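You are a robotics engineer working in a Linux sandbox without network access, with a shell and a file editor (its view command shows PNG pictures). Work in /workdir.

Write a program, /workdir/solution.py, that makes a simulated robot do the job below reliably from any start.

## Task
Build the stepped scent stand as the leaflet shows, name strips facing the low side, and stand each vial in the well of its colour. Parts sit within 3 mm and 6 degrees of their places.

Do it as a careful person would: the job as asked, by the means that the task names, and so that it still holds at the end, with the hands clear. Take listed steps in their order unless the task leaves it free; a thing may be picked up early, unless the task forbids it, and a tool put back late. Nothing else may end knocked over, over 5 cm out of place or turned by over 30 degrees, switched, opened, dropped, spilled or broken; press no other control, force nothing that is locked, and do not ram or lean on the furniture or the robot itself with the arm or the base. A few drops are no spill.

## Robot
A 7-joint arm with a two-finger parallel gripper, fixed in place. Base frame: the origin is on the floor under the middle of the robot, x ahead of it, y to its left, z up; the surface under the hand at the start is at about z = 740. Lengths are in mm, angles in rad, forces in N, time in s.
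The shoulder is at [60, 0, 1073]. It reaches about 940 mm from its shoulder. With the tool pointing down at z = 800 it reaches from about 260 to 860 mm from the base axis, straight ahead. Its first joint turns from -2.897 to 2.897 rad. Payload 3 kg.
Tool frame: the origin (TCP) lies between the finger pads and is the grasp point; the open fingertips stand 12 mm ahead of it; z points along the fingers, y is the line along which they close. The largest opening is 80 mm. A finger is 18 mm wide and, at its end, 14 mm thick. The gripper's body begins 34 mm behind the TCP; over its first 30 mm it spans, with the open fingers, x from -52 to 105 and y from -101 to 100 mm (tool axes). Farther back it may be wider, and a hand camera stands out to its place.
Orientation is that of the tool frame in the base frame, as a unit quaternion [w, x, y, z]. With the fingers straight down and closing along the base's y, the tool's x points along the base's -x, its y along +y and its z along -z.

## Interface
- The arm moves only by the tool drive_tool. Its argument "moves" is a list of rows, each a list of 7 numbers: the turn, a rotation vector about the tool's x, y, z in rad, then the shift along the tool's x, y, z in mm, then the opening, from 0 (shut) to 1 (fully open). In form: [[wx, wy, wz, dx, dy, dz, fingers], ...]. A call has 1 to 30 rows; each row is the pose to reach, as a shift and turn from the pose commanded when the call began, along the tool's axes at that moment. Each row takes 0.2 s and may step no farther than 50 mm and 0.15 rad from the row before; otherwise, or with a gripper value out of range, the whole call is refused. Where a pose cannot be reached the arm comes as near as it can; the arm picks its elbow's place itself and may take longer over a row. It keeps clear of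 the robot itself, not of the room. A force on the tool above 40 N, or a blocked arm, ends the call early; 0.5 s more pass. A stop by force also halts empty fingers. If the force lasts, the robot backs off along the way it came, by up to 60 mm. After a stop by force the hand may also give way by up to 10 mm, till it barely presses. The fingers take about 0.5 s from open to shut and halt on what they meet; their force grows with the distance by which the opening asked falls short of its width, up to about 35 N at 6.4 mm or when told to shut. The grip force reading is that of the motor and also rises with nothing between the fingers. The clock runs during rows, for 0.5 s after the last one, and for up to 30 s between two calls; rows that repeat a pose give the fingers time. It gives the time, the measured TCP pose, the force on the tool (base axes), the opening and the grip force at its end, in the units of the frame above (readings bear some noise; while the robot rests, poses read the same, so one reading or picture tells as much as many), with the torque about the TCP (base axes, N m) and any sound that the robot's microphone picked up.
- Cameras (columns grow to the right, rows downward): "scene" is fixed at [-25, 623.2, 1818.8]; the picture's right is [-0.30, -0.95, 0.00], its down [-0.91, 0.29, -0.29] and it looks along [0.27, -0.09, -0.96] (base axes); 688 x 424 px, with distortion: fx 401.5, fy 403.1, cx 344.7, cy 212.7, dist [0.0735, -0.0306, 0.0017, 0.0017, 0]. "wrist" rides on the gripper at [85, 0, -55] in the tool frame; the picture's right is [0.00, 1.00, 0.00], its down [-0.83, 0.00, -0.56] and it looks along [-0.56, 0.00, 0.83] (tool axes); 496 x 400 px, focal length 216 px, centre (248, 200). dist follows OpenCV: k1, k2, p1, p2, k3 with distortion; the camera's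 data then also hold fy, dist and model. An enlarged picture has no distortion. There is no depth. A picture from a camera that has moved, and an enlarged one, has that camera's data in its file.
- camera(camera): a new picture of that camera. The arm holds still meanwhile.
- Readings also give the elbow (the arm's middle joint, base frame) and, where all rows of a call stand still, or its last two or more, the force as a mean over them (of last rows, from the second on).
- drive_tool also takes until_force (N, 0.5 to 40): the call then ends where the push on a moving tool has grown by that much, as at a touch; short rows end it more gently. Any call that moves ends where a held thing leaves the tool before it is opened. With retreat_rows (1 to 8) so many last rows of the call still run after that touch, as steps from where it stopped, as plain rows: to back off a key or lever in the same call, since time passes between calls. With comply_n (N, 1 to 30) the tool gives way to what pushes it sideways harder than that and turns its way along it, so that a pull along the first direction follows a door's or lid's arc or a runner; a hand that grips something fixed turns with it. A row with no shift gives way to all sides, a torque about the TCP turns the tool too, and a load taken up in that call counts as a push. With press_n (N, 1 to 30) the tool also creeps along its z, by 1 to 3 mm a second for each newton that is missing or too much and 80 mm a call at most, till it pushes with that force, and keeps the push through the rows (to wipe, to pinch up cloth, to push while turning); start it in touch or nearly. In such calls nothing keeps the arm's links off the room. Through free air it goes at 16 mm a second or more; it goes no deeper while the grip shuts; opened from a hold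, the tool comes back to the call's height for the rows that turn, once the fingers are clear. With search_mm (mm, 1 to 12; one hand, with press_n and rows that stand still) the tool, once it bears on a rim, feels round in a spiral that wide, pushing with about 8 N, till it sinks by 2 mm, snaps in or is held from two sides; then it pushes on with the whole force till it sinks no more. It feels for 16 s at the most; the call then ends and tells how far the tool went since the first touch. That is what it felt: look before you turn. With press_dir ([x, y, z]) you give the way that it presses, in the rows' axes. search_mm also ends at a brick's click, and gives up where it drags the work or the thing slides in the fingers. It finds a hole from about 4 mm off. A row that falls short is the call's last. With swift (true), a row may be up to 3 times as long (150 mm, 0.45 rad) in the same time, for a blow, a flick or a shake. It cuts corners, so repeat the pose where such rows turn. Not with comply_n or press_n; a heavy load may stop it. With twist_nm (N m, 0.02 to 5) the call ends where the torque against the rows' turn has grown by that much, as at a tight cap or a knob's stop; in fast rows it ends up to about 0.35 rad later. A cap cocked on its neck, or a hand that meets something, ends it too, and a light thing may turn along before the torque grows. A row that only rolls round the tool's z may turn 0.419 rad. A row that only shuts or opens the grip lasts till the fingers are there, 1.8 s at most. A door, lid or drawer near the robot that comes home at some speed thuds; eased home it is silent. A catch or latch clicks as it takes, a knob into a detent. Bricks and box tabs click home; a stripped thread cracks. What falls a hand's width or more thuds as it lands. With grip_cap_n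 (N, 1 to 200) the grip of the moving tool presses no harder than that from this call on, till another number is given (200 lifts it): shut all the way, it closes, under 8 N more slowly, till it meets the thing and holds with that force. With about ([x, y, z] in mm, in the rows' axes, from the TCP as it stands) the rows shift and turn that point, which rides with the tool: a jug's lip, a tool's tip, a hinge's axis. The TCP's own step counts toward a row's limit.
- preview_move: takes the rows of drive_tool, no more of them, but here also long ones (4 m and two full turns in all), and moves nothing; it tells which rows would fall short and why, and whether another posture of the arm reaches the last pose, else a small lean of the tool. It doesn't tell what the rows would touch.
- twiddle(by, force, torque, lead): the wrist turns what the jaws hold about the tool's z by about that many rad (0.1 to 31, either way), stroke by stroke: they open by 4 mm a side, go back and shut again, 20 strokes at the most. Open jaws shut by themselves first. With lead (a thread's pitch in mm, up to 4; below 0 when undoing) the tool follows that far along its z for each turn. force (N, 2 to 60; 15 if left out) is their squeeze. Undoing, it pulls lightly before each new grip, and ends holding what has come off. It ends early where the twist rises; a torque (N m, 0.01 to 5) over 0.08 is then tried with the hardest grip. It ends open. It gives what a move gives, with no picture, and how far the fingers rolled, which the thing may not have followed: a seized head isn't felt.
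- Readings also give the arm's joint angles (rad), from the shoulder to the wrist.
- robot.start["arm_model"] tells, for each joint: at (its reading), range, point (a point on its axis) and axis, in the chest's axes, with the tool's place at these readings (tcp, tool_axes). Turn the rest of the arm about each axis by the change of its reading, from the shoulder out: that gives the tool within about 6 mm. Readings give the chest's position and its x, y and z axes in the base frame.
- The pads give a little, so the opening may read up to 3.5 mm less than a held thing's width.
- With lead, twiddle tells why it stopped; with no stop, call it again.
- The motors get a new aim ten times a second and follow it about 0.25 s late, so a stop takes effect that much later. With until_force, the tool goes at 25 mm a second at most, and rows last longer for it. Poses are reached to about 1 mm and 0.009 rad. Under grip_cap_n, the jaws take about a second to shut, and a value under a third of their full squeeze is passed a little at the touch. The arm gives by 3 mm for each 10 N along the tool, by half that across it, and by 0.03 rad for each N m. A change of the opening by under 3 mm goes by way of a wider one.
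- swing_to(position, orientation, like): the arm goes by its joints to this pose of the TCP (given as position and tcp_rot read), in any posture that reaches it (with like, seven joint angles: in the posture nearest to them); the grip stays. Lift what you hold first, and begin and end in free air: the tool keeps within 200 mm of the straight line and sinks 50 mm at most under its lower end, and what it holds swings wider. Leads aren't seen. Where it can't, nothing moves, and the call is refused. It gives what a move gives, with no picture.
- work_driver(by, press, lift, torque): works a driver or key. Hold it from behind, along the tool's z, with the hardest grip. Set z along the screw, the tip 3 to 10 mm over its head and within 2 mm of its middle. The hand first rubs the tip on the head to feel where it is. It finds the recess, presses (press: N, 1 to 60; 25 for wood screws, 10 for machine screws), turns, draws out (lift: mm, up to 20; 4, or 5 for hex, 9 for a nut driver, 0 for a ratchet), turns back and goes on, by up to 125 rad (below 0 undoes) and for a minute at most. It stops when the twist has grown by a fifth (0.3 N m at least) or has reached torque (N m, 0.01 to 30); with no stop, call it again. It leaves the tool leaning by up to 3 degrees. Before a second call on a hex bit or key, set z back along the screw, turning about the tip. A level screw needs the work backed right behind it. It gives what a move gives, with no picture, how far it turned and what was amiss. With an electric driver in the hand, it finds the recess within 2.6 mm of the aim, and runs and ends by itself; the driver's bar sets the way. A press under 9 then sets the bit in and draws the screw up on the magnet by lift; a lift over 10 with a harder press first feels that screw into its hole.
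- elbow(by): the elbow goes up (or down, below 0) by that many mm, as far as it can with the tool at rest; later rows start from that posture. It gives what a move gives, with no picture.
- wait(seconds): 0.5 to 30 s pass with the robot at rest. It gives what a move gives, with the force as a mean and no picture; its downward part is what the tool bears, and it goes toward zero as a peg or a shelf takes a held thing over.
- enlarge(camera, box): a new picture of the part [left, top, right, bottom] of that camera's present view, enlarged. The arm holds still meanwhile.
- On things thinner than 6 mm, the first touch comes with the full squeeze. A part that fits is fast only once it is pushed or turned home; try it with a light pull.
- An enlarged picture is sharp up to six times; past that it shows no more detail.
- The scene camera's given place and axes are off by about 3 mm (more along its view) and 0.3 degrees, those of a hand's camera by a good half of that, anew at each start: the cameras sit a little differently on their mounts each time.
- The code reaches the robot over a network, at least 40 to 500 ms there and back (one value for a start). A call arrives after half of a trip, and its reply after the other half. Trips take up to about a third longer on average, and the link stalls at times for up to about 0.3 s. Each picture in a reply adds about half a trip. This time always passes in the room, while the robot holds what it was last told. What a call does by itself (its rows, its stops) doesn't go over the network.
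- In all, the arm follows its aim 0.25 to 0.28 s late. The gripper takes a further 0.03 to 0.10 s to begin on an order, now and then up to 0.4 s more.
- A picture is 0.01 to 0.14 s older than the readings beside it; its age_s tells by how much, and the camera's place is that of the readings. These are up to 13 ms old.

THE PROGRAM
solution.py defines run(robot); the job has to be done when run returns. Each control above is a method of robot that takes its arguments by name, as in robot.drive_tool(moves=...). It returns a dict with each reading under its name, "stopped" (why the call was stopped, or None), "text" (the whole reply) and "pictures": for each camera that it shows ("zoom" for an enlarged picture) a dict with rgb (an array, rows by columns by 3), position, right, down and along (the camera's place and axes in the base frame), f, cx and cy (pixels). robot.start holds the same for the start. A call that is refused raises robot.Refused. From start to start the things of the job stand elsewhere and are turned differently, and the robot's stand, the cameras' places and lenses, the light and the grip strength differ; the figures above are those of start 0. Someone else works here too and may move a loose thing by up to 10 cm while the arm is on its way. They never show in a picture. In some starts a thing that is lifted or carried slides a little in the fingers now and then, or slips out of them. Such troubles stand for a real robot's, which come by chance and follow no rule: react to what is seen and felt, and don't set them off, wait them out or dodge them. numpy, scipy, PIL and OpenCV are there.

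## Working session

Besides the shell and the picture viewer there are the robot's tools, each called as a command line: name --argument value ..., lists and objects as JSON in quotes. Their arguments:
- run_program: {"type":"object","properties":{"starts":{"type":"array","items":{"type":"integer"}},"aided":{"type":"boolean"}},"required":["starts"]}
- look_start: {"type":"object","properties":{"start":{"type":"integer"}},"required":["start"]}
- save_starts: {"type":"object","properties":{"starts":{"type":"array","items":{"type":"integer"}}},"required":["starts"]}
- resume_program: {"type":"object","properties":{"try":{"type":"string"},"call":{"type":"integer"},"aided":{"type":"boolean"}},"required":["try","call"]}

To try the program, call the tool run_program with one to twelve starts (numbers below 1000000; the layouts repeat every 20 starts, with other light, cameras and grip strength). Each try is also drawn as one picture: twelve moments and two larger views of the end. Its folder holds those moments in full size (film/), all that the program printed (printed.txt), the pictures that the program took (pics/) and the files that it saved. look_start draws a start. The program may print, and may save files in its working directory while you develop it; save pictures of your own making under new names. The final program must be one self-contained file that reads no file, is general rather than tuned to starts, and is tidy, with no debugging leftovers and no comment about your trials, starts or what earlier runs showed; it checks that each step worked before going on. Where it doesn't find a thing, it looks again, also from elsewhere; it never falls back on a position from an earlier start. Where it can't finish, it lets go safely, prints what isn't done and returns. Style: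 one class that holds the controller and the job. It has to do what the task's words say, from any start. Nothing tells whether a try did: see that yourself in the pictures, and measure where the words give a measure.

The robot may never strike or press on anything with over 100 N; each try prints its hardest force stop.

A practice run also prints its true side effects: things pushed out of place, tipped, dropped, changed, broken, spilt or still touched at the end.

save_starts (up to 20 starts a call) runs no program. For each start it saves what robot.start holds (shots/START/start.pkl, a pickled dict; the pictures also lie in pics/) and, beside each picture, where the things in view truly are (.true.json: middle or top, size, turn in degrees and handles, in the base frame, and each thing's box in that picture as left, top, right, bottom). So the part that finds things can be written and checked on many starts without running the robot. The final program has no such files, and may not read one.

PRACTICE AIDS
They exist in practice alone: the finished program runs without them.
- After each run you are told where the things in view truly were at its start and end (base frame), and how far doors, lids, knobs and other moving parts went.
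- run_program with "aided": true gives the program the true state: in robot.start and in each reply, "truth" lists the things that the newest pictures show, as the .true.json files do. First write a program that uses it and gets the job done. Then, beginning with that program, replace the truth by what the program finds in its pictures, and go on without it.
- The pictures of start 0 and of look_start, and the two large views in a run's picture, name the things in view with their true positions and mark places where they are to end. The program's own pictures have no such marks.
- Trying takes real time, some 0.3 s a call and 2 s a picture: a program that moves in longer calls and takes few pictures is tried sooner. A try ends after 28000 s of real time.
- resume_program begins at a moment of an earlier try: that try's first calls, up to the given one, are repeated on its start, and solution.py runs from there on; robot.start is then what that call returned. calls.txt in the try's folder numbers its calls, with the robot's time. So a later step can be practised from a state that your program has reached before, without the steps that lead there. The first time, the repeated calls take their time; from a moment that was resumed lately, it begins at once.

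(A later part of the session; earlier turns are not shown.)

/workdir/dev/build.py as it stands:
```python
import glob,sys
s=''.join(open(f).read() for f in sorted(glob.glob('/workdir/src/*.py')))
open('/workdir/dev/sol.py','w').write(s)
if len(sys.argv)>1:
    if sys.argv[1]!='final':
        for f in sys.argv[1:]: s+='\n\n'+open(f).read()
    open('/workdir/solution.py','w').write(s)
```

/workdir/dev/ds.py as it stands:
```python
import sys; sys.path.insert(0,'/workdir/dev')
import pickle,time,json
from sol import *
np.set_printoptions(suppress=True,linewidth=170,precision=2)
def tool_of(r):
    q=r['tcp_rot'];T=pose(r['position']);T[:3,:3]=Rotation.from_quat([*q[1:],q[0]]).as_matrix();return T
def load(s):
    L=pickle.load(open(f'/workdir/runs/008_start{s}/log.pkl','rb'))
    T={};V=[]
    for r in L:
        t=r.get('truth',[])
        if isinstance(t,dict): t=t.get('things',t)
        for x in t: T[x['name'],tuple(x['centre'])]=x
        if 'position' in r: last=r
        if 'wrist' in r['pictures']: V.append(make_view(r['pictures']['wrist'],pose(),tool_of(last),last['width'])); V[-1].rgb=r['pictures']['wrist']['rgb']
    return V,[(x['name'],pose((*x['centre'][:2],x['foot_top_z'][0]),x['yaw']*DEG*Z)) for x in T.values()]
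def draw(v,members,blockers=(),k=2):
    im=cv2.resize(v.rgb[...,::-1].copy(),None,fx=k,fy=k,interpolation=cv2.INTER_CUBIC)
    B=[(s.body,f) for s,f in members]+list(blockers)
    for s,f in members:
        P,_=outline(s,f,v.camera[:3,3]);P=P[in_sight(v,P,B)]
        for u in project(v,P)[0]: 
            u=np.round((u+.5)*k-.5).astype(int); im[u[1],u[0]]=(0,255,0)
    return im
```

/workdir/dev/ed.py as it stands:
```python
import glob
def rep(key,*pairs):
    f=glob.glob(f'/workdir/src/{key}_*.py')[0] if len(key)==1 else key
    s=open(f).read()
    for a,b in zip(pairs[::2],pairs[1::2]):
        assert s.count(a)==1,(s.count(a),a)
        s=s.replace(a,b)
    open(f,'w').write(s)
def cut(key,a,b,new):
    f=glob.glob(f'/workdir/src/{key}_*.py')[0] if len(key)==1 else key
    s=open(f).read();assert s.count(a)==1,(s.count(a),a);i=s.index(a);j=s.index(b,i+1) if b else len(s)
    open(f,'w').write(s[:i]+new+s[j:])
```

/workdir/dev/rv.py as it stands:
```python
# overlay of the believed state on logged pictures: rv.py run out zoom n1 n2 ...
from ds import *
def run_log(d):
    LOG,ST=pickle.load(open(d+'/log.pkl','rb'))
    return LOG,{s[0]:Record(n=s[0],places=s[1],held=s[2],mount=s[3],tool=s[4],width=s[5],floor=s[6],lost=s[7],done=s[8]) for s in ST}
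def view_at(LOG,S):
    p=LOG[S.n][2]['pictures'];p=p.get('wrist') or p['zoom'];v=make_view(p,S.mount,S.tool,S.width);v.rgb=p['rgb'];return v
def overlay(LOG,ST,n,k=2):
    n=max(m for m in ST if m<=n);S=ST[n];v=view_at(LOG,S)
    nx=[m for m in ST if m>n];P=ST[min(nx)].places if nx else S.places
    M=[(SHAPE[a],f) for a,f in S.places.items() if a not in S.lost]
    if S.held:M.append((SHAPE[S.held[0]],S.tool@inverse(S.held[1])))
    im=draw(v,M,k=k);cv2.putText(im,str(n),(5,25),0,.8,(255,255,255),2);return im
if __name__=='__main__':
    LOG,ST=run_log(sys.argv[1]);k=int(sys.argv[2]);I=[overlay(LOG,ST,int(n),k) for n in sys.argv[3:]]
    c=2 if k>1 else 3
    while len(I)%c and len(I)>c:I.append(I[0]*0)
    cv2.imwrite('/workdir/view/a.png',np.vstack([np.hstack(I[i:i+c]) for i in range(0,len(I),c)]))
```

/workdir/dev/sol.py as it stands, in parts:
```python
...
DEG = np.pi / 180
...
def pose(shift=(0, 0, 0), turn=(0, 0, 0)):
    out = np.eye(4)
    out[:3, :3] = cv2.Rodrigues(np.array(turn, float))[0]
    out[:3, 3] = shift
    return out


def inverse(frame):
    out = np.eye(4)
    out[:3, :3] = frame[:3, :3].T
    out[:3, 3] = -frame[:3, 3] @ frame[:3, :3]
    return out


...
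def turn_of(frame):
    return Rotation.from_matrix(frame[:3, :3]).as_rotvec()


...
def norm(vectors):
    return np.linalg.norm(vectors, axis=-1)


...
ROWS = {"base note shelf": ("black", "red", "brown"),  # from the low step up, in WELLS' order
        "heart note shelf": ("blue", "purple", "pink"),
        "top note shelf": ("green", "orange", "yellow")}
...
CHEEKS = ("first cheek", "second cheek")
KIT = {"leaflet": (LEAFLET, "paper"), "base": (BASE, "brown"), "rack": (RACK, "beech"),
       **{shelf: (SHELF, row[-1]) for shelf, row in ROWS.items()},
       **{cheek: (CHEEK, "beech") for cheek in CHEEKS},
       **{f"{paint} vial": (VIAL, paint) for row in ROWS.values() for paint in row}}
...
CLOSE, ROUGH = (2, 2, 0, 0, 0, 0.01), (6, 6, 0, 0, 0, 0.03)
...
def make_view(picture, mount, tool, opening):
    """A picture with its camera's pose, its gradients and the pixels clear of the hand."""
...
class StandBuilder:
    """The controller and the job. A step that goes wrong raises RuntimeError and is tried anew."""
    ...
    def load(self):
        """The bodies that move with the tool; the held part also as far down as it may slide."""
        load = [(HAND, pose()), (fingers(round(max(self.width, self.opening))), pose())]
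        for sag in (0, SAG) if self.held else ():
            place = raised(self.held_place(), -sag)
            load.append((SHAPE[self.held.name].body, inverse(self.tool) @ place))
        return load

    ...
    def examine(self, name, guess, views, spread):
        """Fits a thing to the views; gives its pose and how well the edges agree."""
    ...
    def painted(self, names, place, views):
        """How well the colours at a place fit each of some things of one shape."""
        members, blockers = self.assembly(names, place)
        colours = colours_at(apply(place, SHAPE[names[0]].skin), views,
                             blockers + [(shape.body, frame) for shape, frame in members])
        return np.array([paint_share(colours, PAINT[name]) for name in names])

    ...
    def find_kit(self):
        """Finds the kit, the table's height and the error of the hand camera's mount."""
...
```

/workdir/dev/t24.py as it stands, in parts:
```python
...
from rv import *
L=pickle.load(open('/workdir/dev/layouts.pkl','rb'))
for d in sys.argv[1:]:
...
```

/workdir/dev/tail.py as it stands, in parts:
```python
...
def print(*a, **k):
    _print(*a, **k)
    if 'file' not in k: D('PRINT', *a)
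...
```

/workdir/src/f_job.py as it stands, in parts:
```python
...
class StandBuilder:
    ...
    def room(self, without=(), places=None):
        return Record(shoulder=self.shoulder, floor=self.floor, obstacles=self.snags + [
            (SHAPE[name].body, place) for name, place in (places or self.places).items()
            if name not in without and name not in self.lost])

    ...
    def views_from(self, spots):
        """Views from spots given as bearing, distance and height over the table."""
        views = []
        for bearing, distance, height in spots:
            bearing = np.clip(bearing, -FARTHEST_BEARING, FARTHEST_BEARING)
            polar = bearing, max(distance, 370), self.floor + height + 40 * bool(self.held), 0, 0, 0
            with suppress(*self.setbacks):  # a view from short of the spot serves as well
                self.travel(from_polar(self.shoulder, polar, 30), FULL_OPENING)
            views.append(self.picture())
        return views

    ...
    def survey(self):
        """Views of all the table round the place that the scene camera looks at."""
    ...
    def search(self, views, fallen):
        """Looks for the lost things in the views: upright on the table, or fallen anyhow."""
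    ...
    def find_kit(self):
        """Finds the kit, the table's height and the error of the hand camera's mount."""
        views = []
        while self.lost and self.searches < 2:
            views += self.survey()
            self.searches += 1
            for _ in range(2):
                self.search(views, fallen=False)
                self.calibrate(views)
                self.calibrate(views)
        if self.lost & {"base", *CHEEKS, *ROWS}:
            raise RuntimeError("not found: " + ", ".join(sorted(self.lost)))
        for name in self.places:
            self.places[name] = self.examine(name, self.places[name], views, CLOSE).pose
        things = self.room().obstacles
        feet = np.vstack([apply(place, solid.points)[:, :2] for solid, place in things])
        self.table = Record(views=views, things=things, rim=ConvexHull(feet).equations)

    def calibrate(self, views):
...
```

run_program --starts '[210,211,212,213,214,215,216,217,218,219]'

```text
start 210: the program ran to its end; ended at 625 s after 387 calls; force stops 0; side effects: none; picture: runs/037_start210/film.png
truly, at the start (base frame, mm): slotted base middle [324.0, 427.0, 751.0], turned 120.0 degrees; stepped cheek middle [590.0, 416.0, 799.0], turned -43.0 degrees; stepped cheek middle [637.0, 372.0, 799.0], turned -43.0 degrees; base note shelf middle [212.0, 690.0, 748.0], turned 48.0 degrees; brown scent vial middle [588.0, 163.0, 772.0], turned 34.0 degrees; red scent vial middle [542.0, 617.0, 772.0], turned 144.0 degrees; black scent vial middle [423.0, 267.0, 772.0], turned 172.0 degrees; heart note shelf middle [205.0, 830.0, 748.0], turned -138.0 degrees; pink scent vial middle [462.0, 609.0, 772.0], turned -43.0 degrees; purple scent vial middle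 [521.0, 442.0, 772.0], turned -36.0 degrees; blue scent vial middle [553.0, 203.0, 772.0], turned 107.0 degrees; top note shelf middle [251.0, 619.0, 748.0], turned 48.0 degrees; yellow scent vial middle [711.0, 352.0, 772.0], turned -95.0 degrees; orange scent vial middle [425.0, 201.0, 772.0], turned 156.0 degrees; green scent vial middle [507.0, 332.0, 772.0], turned 115.0 degrees; cheek rack middle [613.0, 394.0, 749.0], turned -43.0 degrees
truly, at the end (base frame, mm): slotted base middle [324.0, 427.0, 751.0], turned 121.0 degrees; stepped cheek middle [371.0, 348.0, 805.0], turned 120.0 degrees; stepped cheek middle [278.0, 506.0, 805.0], turned 120.0 degrees; base note shelf middle [367.0, 452.0, 784.0], turned 121.0 degrees; brown scent vial middle [393.0, 407.0, 813.0], turned 64.0 degrees; red scent vial middle [366.0, 452.0, 813.0], turned -50.0 degrees; black scent vial middle [340.0, 497.0, 813.0], turned -143.0 degrees; heart note shelf middle [325.0, 427.0, 818.0], turned 121.0 degrees; pink scent vial middle [352.0, 383.0, 847.0], turned -71.0 degrees; purple scent vial middle [325.0, 427.0, 847.0], turned -50.0 degrees; blue scent vial middle [299.0, 472.0, 847.0], turned 124.0 degrees; top note shelf middle [282.0, 402.0, 852.0], turned 121.0 degrees; yellow scent vial middle [308.0, 358.0, 881.0], turned -64.0 degrees; orange scent vial middle [282.0, 403.0, 881.0], turned -174.0 degrees; green scent vial middle [255.0, 447.0, 881.0], turned 132.0 degrees; cheek rack middle [613.0, 394.0, 749.0], turned -43.0 degrees
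truly, parts that move: gift box right front ear turns from 90 (shut) to 0 (open) degrees: 0 at the start, 0 to 0 on the way, 0 at the end
The stand is built and filled.

start 211: the program ran to its end; ended at 109 s after 53 calls; force stops 0; side effects: none; picture: runs/037_start211/film.png
truly, at the start (base frame, mm): slotted base middle [593.0, 394.0, 751.0], turned -67.0 degrees; stepped cheek middle [722.0, 241.0, 799.0], turned -54.0 degrees; stepped cheek middle [760.0, 189.0, 799.0], turned -54.0 degrees; base note shelf middle [391.0, 577.0, 748.0], turned 45.0 degrees; brown scent vial middle [455.0, 235.0, 772.0], turned 168.0 degrees; red scent vial middle [411.0, 287.0, 772.0], turned 114.0 degrees; black scent vial middle [720.0, 48.0, 772.0], turned -42.0 degrees; heart note shelf middle [288.0, 619.0, 748.0], turned -118.0 degrees; pink scent vial middle [845.0, 176.0, 772.0], turned -80.0 degrees; purple scent vial middle [608.0, 62.0, 772.0], turned -92.0 degrees; blue scent vial middle [513.0, 146.0, 772.0], turned 112.0 degrees; top note shelf middle [366.0, 440.0, 748.0], turned 40.0 degrees; yellow scent vial middle [441.0, 169.0, 772.0], turned -114.0 degrees; orange scent vial middle [555.0, 178.0, 772.0], turned -177.0 degrees; green scent vial middle [664.0, -26.0, 772.0], turned 128.0 degrees
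truly, at the end (base frame, mm): slotted base middle [593.0, 394.0, 751.0], turned -67.0 degrees; stepped cheek middle [722.0, 241.0, 799.0], turned -54.0 degrees; stepped cheek middle [760.0, 189.0, 799.0], turned -54.0 degrees; base note shelf middle [391.0, 577.0, 748.0], turned 45.0 degrees; brown scent vial middle [455.0, 235.0, 772.0], turned 168.0 degrees; red scent vial middle [411.0, 287.0, 772.0], turned 114.0 degrees; black scent vial middle [720.0, 48.0, 772.0], turned -42.0 degrees; heart note shelf middle [288.0, 619.0, 748.0], turned -118.0 degrees; pink scent vial middle [845.0, 176.0, 772.0], turned -80.0 degrees; purple scent vial middle [608.0, 62.0, 772.0], turned -92.0 degrees; blue scent vial middle [513.0, 146.0, 772.0], turned 112.0 degrees; top note shelf middle [366.0, 440.0, 748.0], turned 40.0 degrees; yellow scent vial middle [441.0, 169.0, 772.0], turned -114.0 degrees; orange scent vial middle [555.0, 178.0, 772.0], turned -177.0 degrees; green scent vial middle [664.0, -26.0, 772.0], turned 128.0 degrees
truly, parts that move: gift box right front ear turns from 90 (shut) to 0 (open) degrees: 0 at the start, 0 to 0 on the way, 0 at the end
Stopped: RuntimeError('not found: first cheek, second cheek').
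Not done: first cheek, second cheek, base note shelf, heart note shelf, top note shelf, green vial, orange vial, yellow vial, blue vial, purple vial, pink vial, black vial, red vial, brown vial.

start 212: the program ran to its end; ended at 889 s after 471 calls; force stops 0; side effects: none; picture: runs/037_start212/film.png
truly, at the start (base frame, mm): slotted base middle [402.0, 570.0, 751.0], turned 87.0 degrees; stepped cheek middle [582.0, 662.0, 799.0], turned 1.0 degrees; stepped cheek middle [646.0, 663.0, 799.0], turned 1.0 degrees; base note shelf middle [174.0, 544.0, 748.0], turned -97.0 degrees; brown scent vial middle [648.0, 421.0, 772.0], turned 85.0 degrees; red scent vial middle [654.0, 475.0, 772.0], turned -20.0 degrees; black scent vial middle [527.0, 464.0, 772.0], turned 96.0 degrees; heart note shelf middle [-4.0, 505.0, 748.0], turned 76.0 degrees; pink scent vial middle [520.0, 768.0, 772.0], turned 159.0 degrees; purple scent vial middle [384.0, 725.0, 772.0], turned 169.0 degrees; blue scent vial middle [640.0, 523.0, 772.0], turned -121.0 degrees; top note shelf middle [260.0, 565.0, 748.0], turned -94.0 degrees; yellow scent vial middle [426.0, 402.0, 772.0], turned -70.0 degrees; orange scent vial middle [764.0, 441.0, 772.0], turned -11.0 degrees; green scent vial middle [331.0, 420.0, 772.0], turned 17.0 degrees; cheek rack middle [614.0, 663.0, 749.0], turned 1.0 degrees
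truly, at the end (base frame, mm): slotted base middle [402.0, 570.0, 751.0], turned 87.0 degrees; stepped cheek middle [397.0, 478.0, 805.0], turned -93.0 degrees; stepped cheek middle [407.0, 662.0, 805.0], turned -93.0 degrees; base note shelf middle [353.0, 573.0, 784.0], turned -93.0 degrees; brown scent vial middle [356.0, 626.0, 813.0], turned 52.0 degrees; red scent vial middle [353.0, 573.0, 813.0], turned -68.0 degrees; black scent vial middle [350.0, 521.0, 813.0], turned -40.0 degrees; heart note shelf middle [402.0, 571.0, 818.0], turned -93.0 degrees; pink scent vial middle [404.0, 623.0, 847.0], turned 137.0 degrees; purple scent vial middle [401.0, 571.0, 847.0], turned -105.0 degrees; blue scent vial middle [399.0, 519.0, 847.0], turned -4.0 degrees; top note shelf middle [452.0, 568.0, 852.0], turned -93.0 degrees; yellow scent vial middle [455.0, 620.0, 881.0], turned -110.0 degrees; orange scent vial middle [452.0, 568.0, 881.0], turned 15.0 degrees; green scent vial middle [449.0, 516.0, 881.0], turned 14.0 degrees; cheek rack middle [614.0, 663.0, 749.0], turned 1.0 degrees
At the yellow vial: the yellow vial slipped out.
The stand is built and filled.

start 213: the program ran to its end; ended at 900 s after 436 calls; force stops 0; side effects: none; picture: runs/037_start213/film.png
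truly, at the start (base frame, mm): slotted base middle [655.0, 245.0, 751.0], turned -97.0 degrees; stepped cheek middle [734.0, 34.0, 799.0], turned -83.0 degrees; stepped cheek middle [742.0, -29.0, 799.0], turned -83.0 degrees; base note shelf middle [650.0, 510.0, 748.0], turned 9.0 degrees; brown scent vial middle [635.0, -95.0, 772.0], turned -118.0 degrees; red scent vial middle [614.0, 32.0, 772.0], turned -166.0 degrees; black scent vial middle [480.0, 258.0, 772.0], turned 164.0 degrees; heart note shelf middle [620.0, 603.0, 748.0], turned -2.0 degrees; pink scent vial middle [517.0, 315.0, 772.0], turned 83.0 degrees; purple scent vial middle [482.0, 117.0, 772.0], turned 155.0 degrees; blue scent vial middle [549.0, 1.0, 772.0], turned 6.0 degrees; top note shelf middle [604.0, 415.0, 748.0], turned 0.0 degrees; yellow scent vial middle [830.0, 120.0, 772.0], turned 0.0 degrees; orange scent vial middle [571.0, -84.0, 772.0], turned 46.0 degrees; green scent vial middle [495.0, 24.0, 772.0], turned 65.0 degrees
truly, at the end (base frame, mm): slotted base middle [655.0, 245.0, 751.0], turned -97.0 degrees; stepped cheek middle [643.0, 154.0, 805.0], turned -97.0 degrees; stepped cheek middle [666.0, 337.0, 805.0], turned -97.0 degrees; base note shelf middle [606.0, 251.0, 784.0], turned -97.0 degrees; brown scent vial middle [613.0, 303.0, 813.0], turned 87.0 degrees; red scent vial middle [606.0, 251.0, 813.0], turned 52.0 degrees; black scent vial middle [599.0, 200.0, 813.0], turned -38.0 degrees; heart note shelf middle [654.0, 246.0, 818.0], turned -97.0 degrees; pink scent vial middle [660.0, 298.0, 847.0], turned -135.0 degrees; purple scent vial middle [654.0, 246.0, 847.0], turned -51.0 degrees; blue scent vial middle [647.0, 194.0, 847.0],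 turned 178.0 degrees; top note shelf middle [705.0, 240.0, 852.0], turned -97.0 degrees; yellow scent vial middle [711.0, 292.0, 881.0], turned 9.0 degrees; orange scent vial middle [705.0, 240.0, 881.0], turned 82.0 degrees; green scent vial middle [699.0, 188.0, 881.0], turned 87.0 degrees; cheek rack middle [738.0, 2.0, 749.0], turned -83.0 degrees
The stand is built and filled.

start 214: the program ran to its end; ended at 622 s after 385 calls; force stops 0; side effects: none; picture: runs/037_start214/film.png
truly, at the start (base frame, mm): slotted base middle [379.0, 532.0, 751.0], turned -52.0 degrees; stepped cheek middle [556.0, 365.0, 799.0], turned -45.0 degrees; stepped cheek middle [601.0, 319.0, 799.0], turned -45.0 degrees; base note shelf middle [320.0, 748.0, 748.0], turned 38.0 degrees; brown scent vial middle [495.0, 380.0, 772.0], turned 34.0 degrees; red scent vial middle [474.0, 262.0, 772.0], turned -10.0 degrees; black scent vial middle [652.0, 265.0, 772.0], turned -53.0 degrees; heart note shelf middle [61.0, 735.0, 748.0], turned -131.0 degrees; pink scent vial middle [344.0, 302.0, 772.0], turned 118.0 degrees; purple scent vial middle [516.0, 178.0, 772.0], turned 3.0 degrees; blue scent vial middle [578.0, 167.0, 772.0], turned -172.0 degrees; top note shelf middle [223.0, 434.0, 748.0], turned 137.0 degrees; yellow scent vial middle [539.0, 454.0, 772.0], turned -125.0 degrees; orange scent vial middle [607.0, 209.0, 772.0], turned -112.0 degrees; green scent vial middle [407.0, 330.0, 772.0], turned -91.0 degrees
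truly, at the end (base frame, mm): slotted base middle [379.0, 532.0, 751.0], turned -52.0 degrees; stepped cheek middle [436.0, 460.0, 805.0], turned 128.0 degrees; stepped cheek middle [322.0, 604.0, 805.0], turned 128.0 degrees; base note shelf middle [419.0, 563.0, 784.0], turned 128.0 degrees; brown scent vial middle [451.0, 522.0, 813.0], turned 74.0 degrees; red scent vial middle [419.0, 563.0, 813.0], turned 12.0 degrees; black scent vial middle [387.0, 604.0, 813.0], turned 136.0 degrees; heart note shelf middle [380.0, 533.0, 818.0], turned 128.0 degrees; pink scent vial middle [412.0, 491.0, 847.0], turned 109.0 degrees; purple scent vial middle [379.0, 533.0, 847.0], turned 27.0 degrees; blue scent vial middle [348.0, 573.0, 847.0], turned -148.0 degrees; top note shelf middle [341.0, 501.0, 852.0], turned 128.0 degrees; yellow scent vial middle [373.0, 461.0, 881.0], turned -116.0 degrees; orange scent vial middle [341.0, 502.0, 881.0], turned -74.0 degrees; green scent vial middle [308.0, 543.0, 881.0], turned -68.0 degrees; leaflet middle [631.0, 680.0, 873.0], turned -40.0 degrees
The stand is built and filled.

start 215: the program ran to its end; ended at 824 s after 408 calls; force stops 0; side effects: none; picture: runs/037_start215/film.png
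truly, at the start (base frame, mm): slotted base middle [543.0, 382.0, 751.0], turned -52.0 degrees; stepped cheek middle [782.0, 265.0, 799.0], turned -49.0 degrees; stepped cheek middle [824.0, 217.0, 799.0], turned -49.0 degrees; base note shelf middle [398.0, 596.0, 748.0], turned 46.0 degrees; brown scent vial middle [755.0, 397.0, 772.0], turned -171.0 degrees; red scent vial middle [447.0, 264.0, 772.0], turned 179.0 degrees; black scent vial middle [755.0, 100.0, 772.0], turned -56.0 degrees; heart note shelf middle [289.0, 620.0, 748.0], turned 48.0 degrees; pink scent vial middle [625.0, 85.0, 772.0], turned 142.0 degrees; purple scent vial middle [801.0, 112.0, 772.0], turned -127.0 degrees; blue scent vial middle [587.0, 109.0, 772.0], turned 109.0 degrees; top note shelf middle [392.0, 486.0, 748.0], turned 47.0 degrees; yellow scent vial middle [716.0, 309.0, 772.0], turned 110.0 degrees; orange scent vial middle [556.0, 155.0, 772.0], turned 138.0 degrees; green scent vial middle [497.0, 201.0, 772.0], turned -103.0 degrees; votive middle [133.0, 713.0, 754.0], turned -45.0 degrees
truly, at the end (base frame, mm): slotted base middle [543.0, 382.0, 751.0], turned -52.0 degrees; stepped cheek middle [488.0, 455.0, 805.0], turned -52.0 degrees; stepped cheek middle [600.0, 309.0, 805.0], turned -52.0 degrees; base note shelf middle [505.0, 352.0, 784.0], turned -52.0 degrees; brown scent vial middle [474.0, 393.0, 813.0], turned 167.0 degrees; red scent vial middle [505.0, 352.0, 813.0], turned 37.0 degrees; black scent vial middle [537.0, 311.0, 813.0], turned -20.0 degrees; heart note shelf middle [544.0, 381.0, 818.0], turned -52.0 degrees; pink scent vial middle [512.0, 422.0, 847.0], turned -16.0 degrees; purple scent vial middle [543.0, 381.0, 847.0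], turned 75.0 degrees; blue scent vial middle [575.0, 340.0, 847.0], turned -49.0 degrees; top note shelf middle [583.0, 413.0, 852.0], turned -52.0 degrees; yellow scent vial middle [552.0, 454.0, 881.0], turned -48.0 degrees; orange scent vial middle [583.0, 413.0, 881.0], turned 161.0 degrees; green scent vial middle [615.0, 372.0, 881.0], turned -95.0 degrees; leaflet middle [767.0, 614.0, 873.0], turned -53.0 degrees
The stand is built and filled.

start 216: the program ran to its end; ended at 658 s after 406 calls; force stops 0; side effects: none; picture: runs/037_start216/film.png
truly, at the start (base frame, mm): slotted base middle [582.0, 394.0, 751.0], turned -47.0 degrees; stepped cheek middle [764.0, 341.0, 799.0], turned -41.0 degrees; stepped cheek middle [812.0, 299.0, 799.0], turned -41.0 degrees; base note shelf middle [345.0, 572.0, 748.0], turned 23.0 degrees; brown scent vial middle [851.0, 219.0, 772.0], turned -57.0 degrees; red scent vial middle [615.0, 137.0, 772.0], turned -6.0 degrees; black scent vial middle [664.0, 216.0, 772.0], turned -143.0 degrees; heart note shelf middle [250.0, 695.0, 748.0], turned 54.0 degrees; pink scent vial middle [717.0, 191.0, 772.0], turned -99.0 degrees; purple scent vial middle [685.0, 484.0, 772.0], turned -59.0 degrees; blue scent vial middle [443.0, 220.0, 772.0], turned -164.0 degrees; top note shelf middle [461.0, 526.0, 748.0], turned 49.0 degrees; yellow scent vial middle [673.0, 107.0, 772.0], turned 143.0 degrees; orange scent vial middle [741.0, 65.0, 772.0], turned 165.0 degrees; green scent vial middle [890.0, 242.0, 772.0], turned -129.0 degrees; cheek rack middle [788.0, 320.0, 749.0], turned -41.0 degrees
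truly, at the end (base frame, mm): slotted base middle [583.0, 393.0, 751.0], turned -47.0 degrees; stepped cheek middle [520.0, 461.0, 805.0], turned 133.0 degrees; stepped cheek middle [646.0, 327.0, 805.0], turned 133.0 degrees; base note shelf middle [619.0, 428.0, 784.0], turned 133.0 degrees; brown scent vial middle [655.0, 390.0, 813.0], turned 136.0 degrees; red scent vial middle [619.0, 427.0, 813.0], turned 22.0 degrees; black scent vial middle [584.0, 466.0, 813.0], turned -70.0 degrees; heart note shelf middle [583.0, 394.0, 818.0], turned 133.0 degrees; pink scent vial middle [619.0, 356.0, 847.0], turned -69.0 degrees; purple scent vial middle [584.0, 393.0, 847.0], turned -15.0 degrees; blue scent vial middle [548.0, 432.0, 847.0], turned -149.0 degrees; top note shelf middle [547.0, 360.0, 852.0], turned 133.0 degrees; yellow scent vial middle [583.0, 322.0, 881.0], turned 158.0 degrees; orange scent vial middle [547.0, 360.0, 881.0], turned -151.0 degrees; green scent vial middle [511.0, 397.0, 881.0], turned 65.0 degrees; cheek rack middle [788.0, 320.0, 749.0], turned -41.0 degrees
At the second cheek: the second cheek does not go in.
The stand is built and filled.

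start 217: the program ran to its end; ended at 829 s after 415 calls; force stops 0; side effects: none; picture: runs/037_start217/film.png
truly, at the start (base frame, mm): slotted base middle [549.0, 210.0, 751.0], turned 49.0 degrees; stepped cheek middle [791.0, 232.0, 799.0], turned -51.0 degrees; stepped cheek middle [831.0, 183.0, 799.0], turned -51.0 degrees; base note shelf middle [266.0, 539.0, 748.0], turned -132.0 degrees; brown scent vial middle [746.0, 30.0, 772.0], turned -157.0 degrees; red scent vial middle [810.0, 59.0, 772.0], turned 116.0 degrees; black scent vial middle [925.0, 150.0, 772.0], turned -34.0 degrees; heart note shelf middle [384.0, 402.0, 748.0], turned -17.0 degrees; pink scent vial middle [670.0, 117.0, 772.0], turned 177.0 degrees; purple scent vial middle [588.0, 416.0, 772.0], turned 82.0 degrees; blue scent vial middle [668.0, 27.0, 772.0], turned -101.0 degrees; top note shelf middle [687.0, 428.0, 748.0], turned 137.0 degrees; yellow scent vial middle [655.0, 335.0, 772.0], turned 175.0 degrees; orange scent vial middle [818.0, -5.0, 772.0], turned -84.0 degrees; green scent vial middle [898.0, 105.0, 772.0], turned -78.0 degrees
truly, at the end (base frame, mm): slotted base middle [549.0, 210.0, 751.0], turned 49.0 degrees; stepped cheek middle [488.0, 141.0, 805.0], turned 49.0 degrees; stepped cheek middle [610.0, 280.0, 805.0], turned 49.0 degrees; base note shelf middle [586.0, 178.0, 784.0], turned 49.0 degrees; brown scent vial middle [552.0, 139.0, 813.0], turned -18.0 degrees; red scent vial middle [586.0, 178.0, 813.0], turned -104.0 degrees; black scent vial middle [620.0, 217.0, 813.0], turned 120.0 degrees; heart note shelf middle [549.0, 210.0, 818.0], turned 49.0 degrees; pink scent vial middle [515.0, 171.0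, 847.0], turned 121.0 degrees; purple scent vial middle [550.0, 209.0, 847.0], turned -5.0 degrees; blue scent vial middle [584.0, 249.0, 847.0], turned -141.0 degrees; top note shelf middle [511.0, 244.0, 852.0], turned 49.0 degrees; yellow scent vial middle [477.0, 205.0, 881.0], turned 134.0 degrees; orange scent vial middle [512.0, 244.0, 881.0], turned -49.0 degrees; green scent vial middle [546.0, 283.0, 881.0], turned 136.0 degrees; cheek rack middle [811.0, 208.0, 749.0], turned -51.0 degrees
The stand is built and filled.

start 218: the program ran to its end; ended at 711 s after 396 calls; force stops 0; side effects: none; picture: runs/037_start218/film.png
truly, at the start (base frame, mm): slotted base middle [685.0, 448.0, 751.0], turned -40.0 degrees; stepped cheek middle [827.0, 350.0, 799.0], turned -47.0 degrees; stepped cheek middle [871.0, 303.0, 799.0], turned -47.0 degrees; base note shelf middle [332.0, 670.0, 748.0], turned 64.0 degrees; brown scent vial middle [673.0, 119.0, 772.0], turned -127.0 degrees; red scent vial middle [741.0, 254.0, 772.0], turned -137.0 degrees; black scent vial middle [625.0, 294.0, 772.0], turned 79.0 degrees; heart note shelf middle [535.0, 636.0, 748.0], turned 77.0 degrees; pink scent vial middle [754.0, 190.0, 772.0], turned -135.0 degrees; purple scent vial middle [548.0, 351.0, 772.0], turned 33.0 degrees; blue scent vial middle [675.0, 193.0, 772.0], turned 2.0 degrees; top note shelf middle [455.0, 330.0, 748.0], turned -57.0 degrees; yellow scent vial middle [808.0, 115.0, 772.0], turned -29.0 degrees; orange scent vial middle [572.0, 173.0, 772.0], turned -58.0 degrees; green scent vial middle [734.0, 32.0, 772.0], turned 106.0 degrees
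truly, at the end (base frame, mm): slotted base middle [685.0, 448.0, 751.0], turned -40.0 degrees; stepped cheek middle [615.0, 508.0, 805.0], turned -40.0 degrees; stepped cheek middle [755.0, 389.0, 805.0], turned -40.0 degrees; base note shelf middle [653.0, 411.0, 784.0], turned -40.0 degrees; brown scent vial middle [614.0, 444.0, 813.0], turned -107.0 degrees; red scent vial middle [653.0, 411.0, 813.0], turned -101.0 degrees; black scent vial middle [694.0, 377.0, 813.0], turned 114.0 degrees; heart note shelf middle [685.0, 449.0, 818.0], turned -40.0 degrees; pink scent vial middle [645.0, 481.0, 847.0], turned 65.0 degrees; purple scent vial middle [685.0, 449.0, 847.0], turned -142.0 degrees; blue scent vial middle [725.0, 416.0, 847.0], turned 38.0 degrees; top note shelf middle [717.0, 487.0, 852.0], turned -40.0 degrees; yellow scent vial middle [678.0, 521.0, 881.0], turned -9.0 degrees; orange scent vial middle [718.0, 487.0, 881.0], turned -68.0 degrees; green scent vial middle [757.0, 455.0, 881.0], turned 140.0 degrees; leaflet middle [787.0, 696.0, 873.0], turned -46.0 degrees
The stand is built and filled.

start 219: the program ran to its end; ended at 627 s after 398 calls; force stops 0; side effects: none; picture: runs/037_start219/film.png
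truly, at the start (base frame, mm): slotted base middle [693.0, 345.0, 751.0], turned -134.0 degrees; stepped cheek middle [787.0, 215.0, 799.0], turned -56.0 degrees; stepped cheek middle [823.0, 162.0, 799.0], turned -56.0 degrees; base note shelf middle [488.0, 484.0, 748.0], turned 57.0 degrees; brown scent vial middle [872.0, 326.0, 772.0], turned -26.0 degrees; red scent vial middle [882.0, 108.0, 772.0], turned 177.0 degrees; black scent vial middle [703.0, 84.0, 772.0], turned 164.0 degrees; heart note shelf middle [479.0, 664.0, 748.0], turned 52.0 degrees; pink scent vial middle [564.0, 169.0, 772.0], turned -6.0 degrees; purple scent vial middle [786.0, 25.0, 772.0], turned -118.0 degrees; blue scent vial middle [947.0, 79.0, 772.0], turned 52.0 degrees; top note shelf middle [572.0, 430.0, 748.0], turned 38.0 degrees; yellow scent vial middle [726.0, -2.0, 772.0], turned 30.0 degrees; orange scent vial middle [811.0, -45.0, 772.0], turned 79.0 degrees; green scent vial middle [666.0, 134.0, 772.0], turned 109.0 degrees
truly, at the end (base frame, mm): slotted base middle [693.0, 345.0, 751.0], turned -134.0 degrees; stepped cheek middle [757.0, 411.0, 805.0], turned 46.0 degrees; stepped cheek middle [628.0, 279.0, 805.0], turned 46.0 degrees; base note shelf middle [728.0, 310.0, 784.0], turned 46.0 degrees; brown scent vial middle [692.0, 274.0, 813.0], turned 95.0 degrees; red scent vial middle [728.0, 311.0, 813.0], turned -48.0 degrees; black scent vial middle [764.0, 348.0, 813.0], turned -76.0 degrees; heart note shelf middle [693.0, 345.0, 818.0], turned 46.0 degrees; pink scent vial middle [657.0, 307.0, 847.0], turned -66.0 degrees; purple scent vial middle [694.0, 345.0, 847.0], turned -166.0 degrees; blue scent vial middle [730.0, 382.0, 847.0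], turned 173.0 degrees; top note shelf middle [657.0, 380.0, 852.0], turned 46.0 degrees; yellow scent vial middle [621.0, 343.0, 881.0], turned 61.0 degrees; orange scent vial middle [657.0, 381.0, 881.0], turned 109.0 degrees; green scent vial middle [693.0, 418.0, 881.0], turned 125.0 degrees; leaflet middle [942.0, 447.0, 873.0], turned -45.0 degrees
The stand is built and filled.
```

```bash
cd /workdir; md5sum solution.py; ls runs/036_start200 runs/036_start200/film; ls runs/036_start200/pics | tail -4
```

```text
307ecb3ef9510b6f9ce9de76f4c21140  solution.py
runs/036_start200:
calls.txt
film
film.png
pics
printed.txt
solution.py

runs/036_start200/film:
00_0s.png
01_25s.png
02_75s.png
03_101s.png
04_131s.png
05_167s.png
06_212s.png
07_263s.png
08_327s.png
09_407s.png
10_503s.png
11_590s.png
416_wrist.json
416_wrist.png
419_wrist.json
419_wrist.png
```

```bash
cd /workdir && ls runs/037_start211/pics | tr '\n' ' ' | cut -c1-600; cat runs/037_start211/pics/$(ls runs/037_start211/pics | grep wrist.json | sed -n 2p) | tr -d ' \n'; echo; head -8 runs/037_start211/calls.txt | cut -c1-200; python3 - <<'E'
import glob,cv2,numpy as np
F=sorted(glob.glob('runs/037_start211/pics/*wrist.png'));print(len(F))
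I=[cv2.imread(f) for f in F[-22:][:12]]
cv2.imwrite('view/a.png',cv2.resize(np.vstack([np.hstack(I[i:i+4]) for i in (0,4,8)]),None,fx=.8,fy=.8,interpolation=cv2.INTER_AREA))
E
```

```text
000_scene.json 000_scene.png 000_wrist.json 000_wrist.png 002_wrist.json 002_wrist.png 004_wrist.json 004_wrist.png 007_wrist.json 007_wrist.png 009_wrist.json 009_wrist.png 013_wrist.json 013_wrist.png 015_wrist.json 015_wrist.png 018_wrist.json 018_wrist.png 020_wrist.json 020_wrist.png 023_wrist.json 023_wrist.png 025_wrist.json 025_wrist.png 028_wrist.json 028_wrist.png 031_wrist.json 031_wrist.png 037_wrist.json 037_wrist.png 039_wrist.json 039_wrist.png 042_wrist.json 042_wrist.png 044_wrist.json 044_wrist.png 050_wrist.json 050_wrist.png 055_wrist.json 055_wrist.png 058_wrist.json 058_w
{"position":[383.0,-36.2,1083.8],"right":[0.1098,0.9939,-0.0017],"down":[0.8212,-0.0898,0.5635],"along":[0.56,-0.0633,-0.8261],"f":215.9,"cx":248.0,"cy":200.0,"age_s":0.035}
1 1.9 s drive_tool
2 2.1 s camera
3 4.6 s drive_tool
4 4.8 s camera
5 7.4 s drive_tool
6 7.6 s camera
7 10.1 s drive_tool
8 10.3 s camera
23
```

View /workdir/view/a.png

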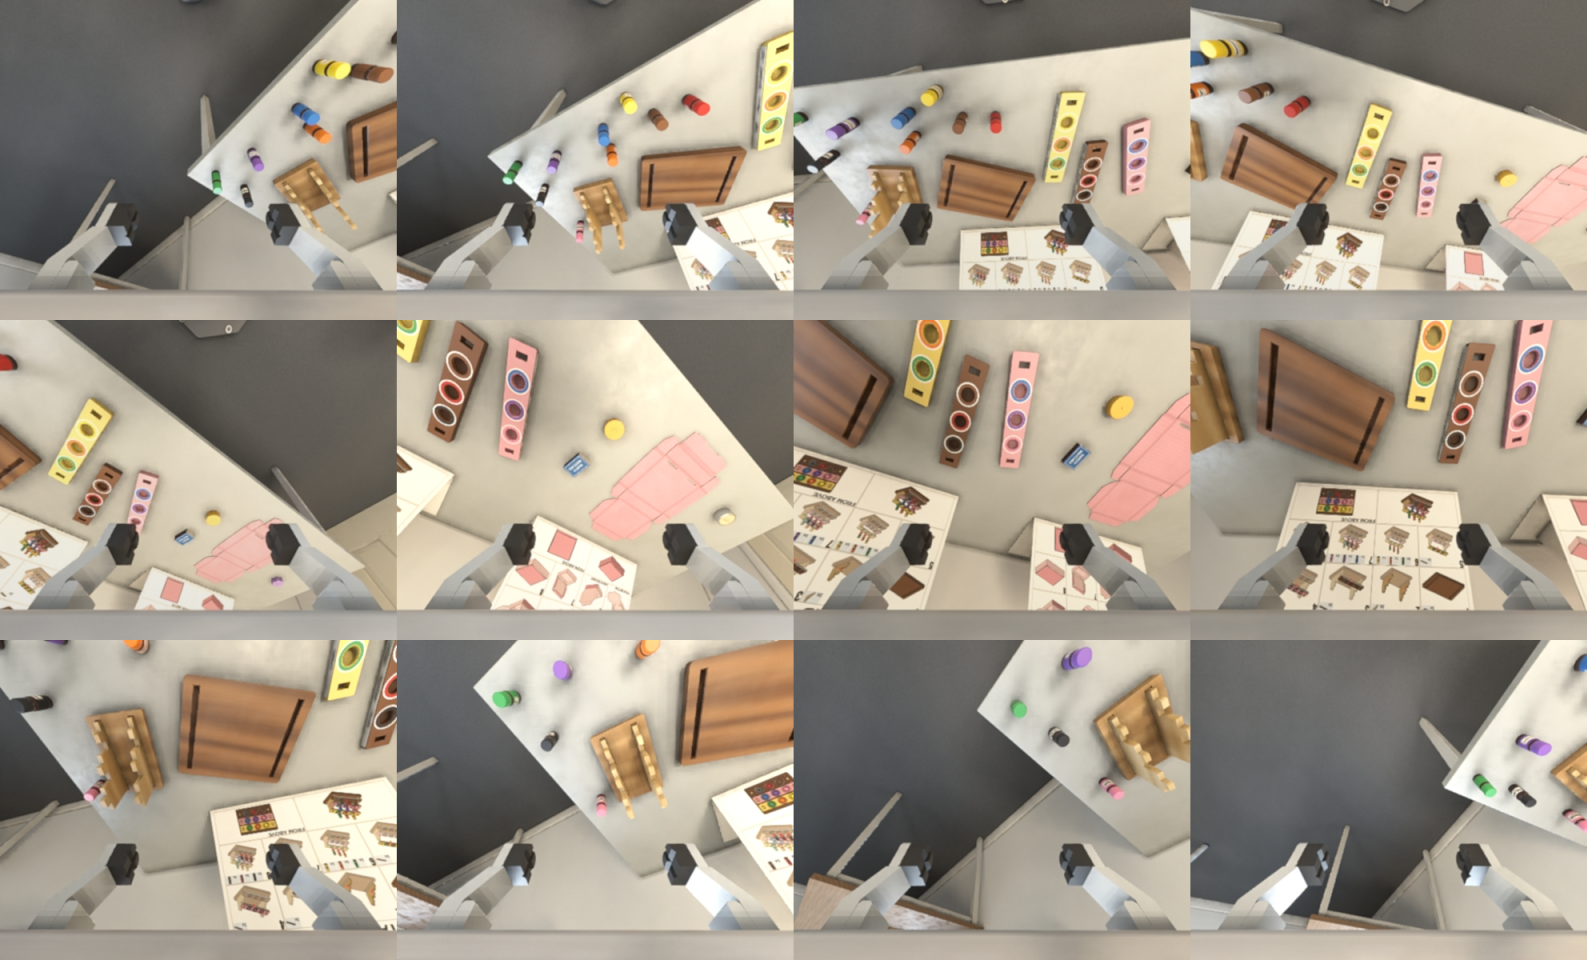

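```bash
cd /workdir && cat > dev/pv.py <<'E'
# views from a run's saved pictures
from rv import *
import glob
L=pickle.load(open('/workdir/dev/layouts.pkl','rb'))
S0=pickle.load(open('/workdir/shots/0/start.pkl','rb'))
def cam(p):
    g=pose(p['position']);g[:3,:3]=np.transpose([p['right'],p['down'],p['along']]);return g
C=inverse(cam(S0['pictures']['wrist']))@tool_of(S0)
def pic_views(d,count=None,blur=0):
    V=[]
    for f in sorted(glob.glob(d+'/pics/*wrist.json'))[1:][:count]:
        p=json.load(open(f));p['rgb']=cv2.imread(f[:-4]+'png')[...,::-1]
        if blur:p['rgb']=cv2.GaussianBlur(p['rgb'],(0,0),blur)
        v=make_view(p,pose(),cam(p)@C,80);v.rgb=p['rgb'];V.append(v)
    return V
def truth(s):
    P={};ch=list(CHEEKS)
    for n,f in L[s%20]:
        n={'slotted base':'base','cheek rack':'rack'}.get(n,n.replace(' scent',''))
        if 'leaflet' in n:n='leaflet'
        if n=='stepped cheek':n=ch.pop()
        if n in KIT:P[n]=f
    return P
E
cat > dev/t29.py <<'E'
from pv import *
V=pic_views('runs/037_start211');B=StandBuilder(Record(start=S0,Refused=KeyError));Q=[V[:11],V[11:]];B.survey=lambda:Q.pop(0)
lk=B.likelihood;T=truth(211)
def l(n,f,v):
    r=lk(n,f,v)
    if n in('first cheek','rack') and (f.score>.2 or r):print(len(v),n,f.pose[:3,3].round(),'%.0f'%(turn_of(f.pose)[2]/DEG),'%.2f %d paint %.2f -> %.2f'%(f.score,f.amount,B.painted([n],f.pose,v)[0],r))
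    return r
B.likelihood=l
try:B.find_kit()
except RuntimeError as e:print(e)
print(B.mount[:3,3],turn_of(B.mount)/DEG,B.floor)
print([(n[:6],'%.2f'%B.examine(n,p,V,CLOSE).score,'%.1f'%norm((p-T[n])[:2,3])) for n,p in B.places.items()])
for n in CHEEKS:print(T[n][:3,3],'%.2f'%B.examine(n,T[n],V,CLOSE).score)
B.places.update({n:T[n] for n in CHEEKS});B.lost=set()
for n in CHEEKS:print(T[n][:3,3],'%.2f'%B.examine(n,T[n],V,CLOSE).score)
E
python3 dev/t29.py
```

```text
11 first cheek [720. 242. 744.] -53 0.26 859 paint 0.95 -> 0.00
11 first cheek [720. 242. 744.] -53 0.26 859 paint 0.95 -> 0.00
11 first cheek [720. 243. 744.] -54 0.26 864 paint 0.94 -> 0.00
11 first cheek [720. 243. 744.] -54 0.26 864 paint 0.94 -> 0.00
11 first cheek [758. 191. 744.] -54 0.22 820 paint 0.81 -> 0.00
11 rack [736. 220. 740.] -53 0.35 593 paint 0.96 -> 1.20
not found: first cheek, second cheek
[-2.01  1.64 -3.71] [-0.17 -0.12  0.01] 739.084387134864
[('base', '0.78', '0.7'), ('base n', '0.59', '0.8'), ('top no', '0.63', '0.6'), ('heart ', '0.60', '0.5'), ('rack', '0.65', '6.7'), ('leafle', '0.70', '6.8'), ('yellow', '0.67', '0.9'), ('green ', '0.60', '0.9'), ('purple', '0.58', '1.0'), ('blue v', '0.65', '1.0'), ('red vi', '0.63', '0.5'), ('orange', '0.63', '0.6'), ('black ', '0.51', '0.9'), ('brown ', '0.60', '0.6'), ('pink v', '0.55', '1.4')]
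[760. 189. 744.] 0.44
[722. 241. 744.] 0.48
[760. 189. 744.] 0.44
[722. 241. 744.] 0.48
```

```bash
cd /workdir/dev && PYTHONPATH=. python3 - <<'E'
from ed import *
rep('f','''            for _ in range(2):
                self.search(views, fallen=False)
                self.calibrate(views)
                self.calibrate(views)
''','''            for _ in range(2):  # what was found with a wrong mount is not kept
                self.places, self.lost = {}, set(KIT)
                self.search(views, fallen=False)
                self.calibrate(views)
                self.calibrate(views)
            for name in self.places:
                self.places[name] = self.examine(name, self.places[name], views, CLOSE).pose
            self.search(views, fallen=False)
''','''        for name in self.places:
            self.places[name] = self.examine(name, self.places[name], views, CLOSE).pose
        things = self.room().obstacles
''','''        things = self.room().obstacles
''','while self.lost and self.searches < 2:','while self.lost and self.searches < 2 + bool(self.lost & boards):',
'''        views = []
        while self.lost and''','''        views, boards = [], {"base", *CHEEKS, *ROWS}
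        while self.lost and''','if self.lost & {"base", *CHEEKS, *ROWS}:','if self.lost & boards:',
'''            views += self.survey()
            self.searches += 1
            for _''','''            views = (views if self.searches == 1 else []) + self.survey()
            self.searches += 1
            for _''')
E
cd ..; python3 dev/build.py; sed -n '/def find_kit/,/def calibrate/p' src/f_job.py
cat > dev/t30.py <<'E'
# first survey with extra mount error and blur: t30.py SCALE RUN...
from pv import *
k=float(sys.argv[1])
for d in sys.argv[2:]:
    s=int(d.split('start')[1]);R=np.random.default_rng(s+int(10*k));blur=k*R.uniform(0,.9);V=pic_views(d,11,blur);T=truth(s)
    e=pose(k*R.normal(0,(2,2,3)),k*R.normal(0,.2*DEG,3))
    for v in V:v.given=v.camera=v.given@e
    B=StandBuilder(Record(start=S0,Refused=KeyError));Q=[V];B.survey=lambda:Q.pop(0);t=time.time()
    try:B.find_kit()
    except IndexError:pass
    E={n:min(norm((p-T[m])[:2]@(50*(n in ROWS or n in CHEEKS),0,0,1)) for m in (CHEEKS if n in CHEEKS else [n])) for n,p in B.places.items()}
    lf=E.pop('leaflet',0);w=max(E,key=E.get,default=None);S={n:B.examine(n,p,V,CLOSE).score for n,p in B.places.items()};lo=min(S,key=S.get,default=None)
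    print(s,'m%.0f b%.1f'%(norm(B.mount[:3,3]),blur),B.lost or '',w and '%s %.1f'%(w[:6],E[w]),'lf %.0f'%lf,lo and '%s %.2f'%(lo[:6],S[lo]),'z%.1f'%(B.floor-740),'%.0fs'%(time.time()-t),flush=True)
E
export OMP_NUM_THREADS=1; (python3 dev/t30.py 0 runs/037_start211; python3 dev/t30.py 1 runs/036_*) > /tmp/a.txt 2>&1 & python3 dev/t30.py 1 runs/037_*; wait; cat /tmp/a.txt
```

```text
    def find_kit(self):
        """Finds the kit, the table's height and the error of the hand camera's mount."""
        views, boards = [], {"base", *CHEEKS, *ROWS}
        while self.lost and self.searches < 2 + bool(self.lost & boards):
            views = (views if self.searches == 1 else []) + self.survey()
            self.searches += 1
            for _ in range(2):  # what was found with a wrong mount is not kept
                self.places, self.lost = {}, set(KIT)
                self.search(views, fallen=False)
                self.calibrate(views)
                self.calibrate(views)
            for name in self.places:
                self.places[name] = self.examine(name, self.places[name], views, CLOSE).pose
            self.search(views, fallen=False)
        if self.lost & boards:
            raise RuntimeError("not found: " + ", ".join(sorted(self.lost)))
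        things = self.room().obstacles
        feet = np.vstack([apply(place, solid.points)[:, :2] for solid, place in things])
        self.table = Record(views=views, things=things, rim=ConvexHull(feet).equations)

    def calibrate(self, views):
210 m2 b0.8  rack 1.1 lf 11 first  0.46 z-0.6 43s
211 m4 b0.4  pink v 1.6 lf 1 second 0.45 z-1.0 39s
212 m5 b0.3  rack 1.2 lf 9 second 0.44 z-0.3 36s
213 m4 b0.8  red vi 0.9 lf 2 second 0.48 z-0.6 43s
214 m4 b0.5  blue v 1.4 lf 2 black  0.53 z-0.2 43s
215 m6 b0.5  orange 1.1 lf 9 black  0.42 z-1.1 40s
216 m6 b0.6  orange 0.9 lf 6 brown  0.37 z-0.0 39s
217 m9 b0.4  rack 1.4 lf 6 green  0.43 z-0.4 32s
218 m2 b0.6  red vi 0.8 lf 5 second 0.43 z-0.1 32s
219 m1 b0.8  heart  1.6 lf 9 first  0.42 z-0.6 34s
211 m4 b0.0  pink v 1.6 lf 1 second 0.45 z-1.0 41s
200 m4 b0.6  green  1.1 lf 1 black  0.46 z-0.4 40s
201 m4 b0.4  green  0.9 lf 2 second 0.42 z-0.4 39s
202 m8 b0.5  green  1.4 lf 6 brown  0.49 z-0.7 40s
203 m3 b0.6  yellow 1.4 lf 8 purple 0.46 z-0.6 42s
204 m2 b0.1  purple 1.2 lf 2 purple 0.48 z-0.1 37s
205 m2 b0.8  pink v 2.2 lf 5 second 0.37 z-0.5 40s
206 m4 b0.8  base n 2.2 lf 3 green  0.36 z-0.8 35s
207 m3 b0.8  pink v 1.1 lf 4 green  0.42 z-0.3 34s
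208 m3 b0.9  base n 1.7 lf 4 second 0.40 z-0.8 34s
209 m11 b0.6  base n 2.7 lf 11 second 0.42 z-0.3 33s
```

```bash
cd /workdir && cat > dev/t31.py <<'E'
from pv import *
R={}
F={int(d[6:]):pickle.load(open(d+'/start.pkl','rb'))['pictures']['wrist']['rgb'] for d in glob.glob('shots/*')}
for d in glob.glob('runs/03[67]_*'):F[int(d.split('start')[1])]=cv2.imread(d+'/pics/000_wrist.png')
for s,im in F.items():
    g=np.float32(im).mean(2)
    def sl(a):return np.percentile(np.hypot(cv2.Sobel(a,5,1,0),cv2.Sobel(a,5,0,1))[255:330,115:385],99.5)
    h=np.float32(im)-cv2.GaussianBlur(np.float32(im),(0,0),1.5)
    R[s]=(sl(g)/sl(cv2.GaussianBlur(g,(0,0),1.5)),np.median(abs(h))/g.mean()*120)
for k in (0,1):
    S=sorted(R,key=lambda s:R[s][k]);print(['%d:%.2f'%(s,R[s][k]) for s in S[:7]+[S[len(S)//2],211]+S[-6:]])
E
python3 dev/t31.py; python3 dev/build.py dev/tail.py
```

```text
['1004:1.54', '1151:1.57', '1149:1.58', '1132:1.60', '1079:1.62', '1150:1.62', '5:1.63', '1012:2.07', '211:1.73', '25:2.60', '1099:2.61', '23:2.62', '1155:2.62', '1154:2.68', '215:2.78']
['133:0.56', '10:0.62', '211:0.63', '1079:0.66', '32:0.66', '1066:0.66', '1110:0.67', '1060:0.85', '211:0.63', '1146:1.07', '1096:1.08', '1155:1.09', '24:1.10', '1033:1.11', '1010:1.45']
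```

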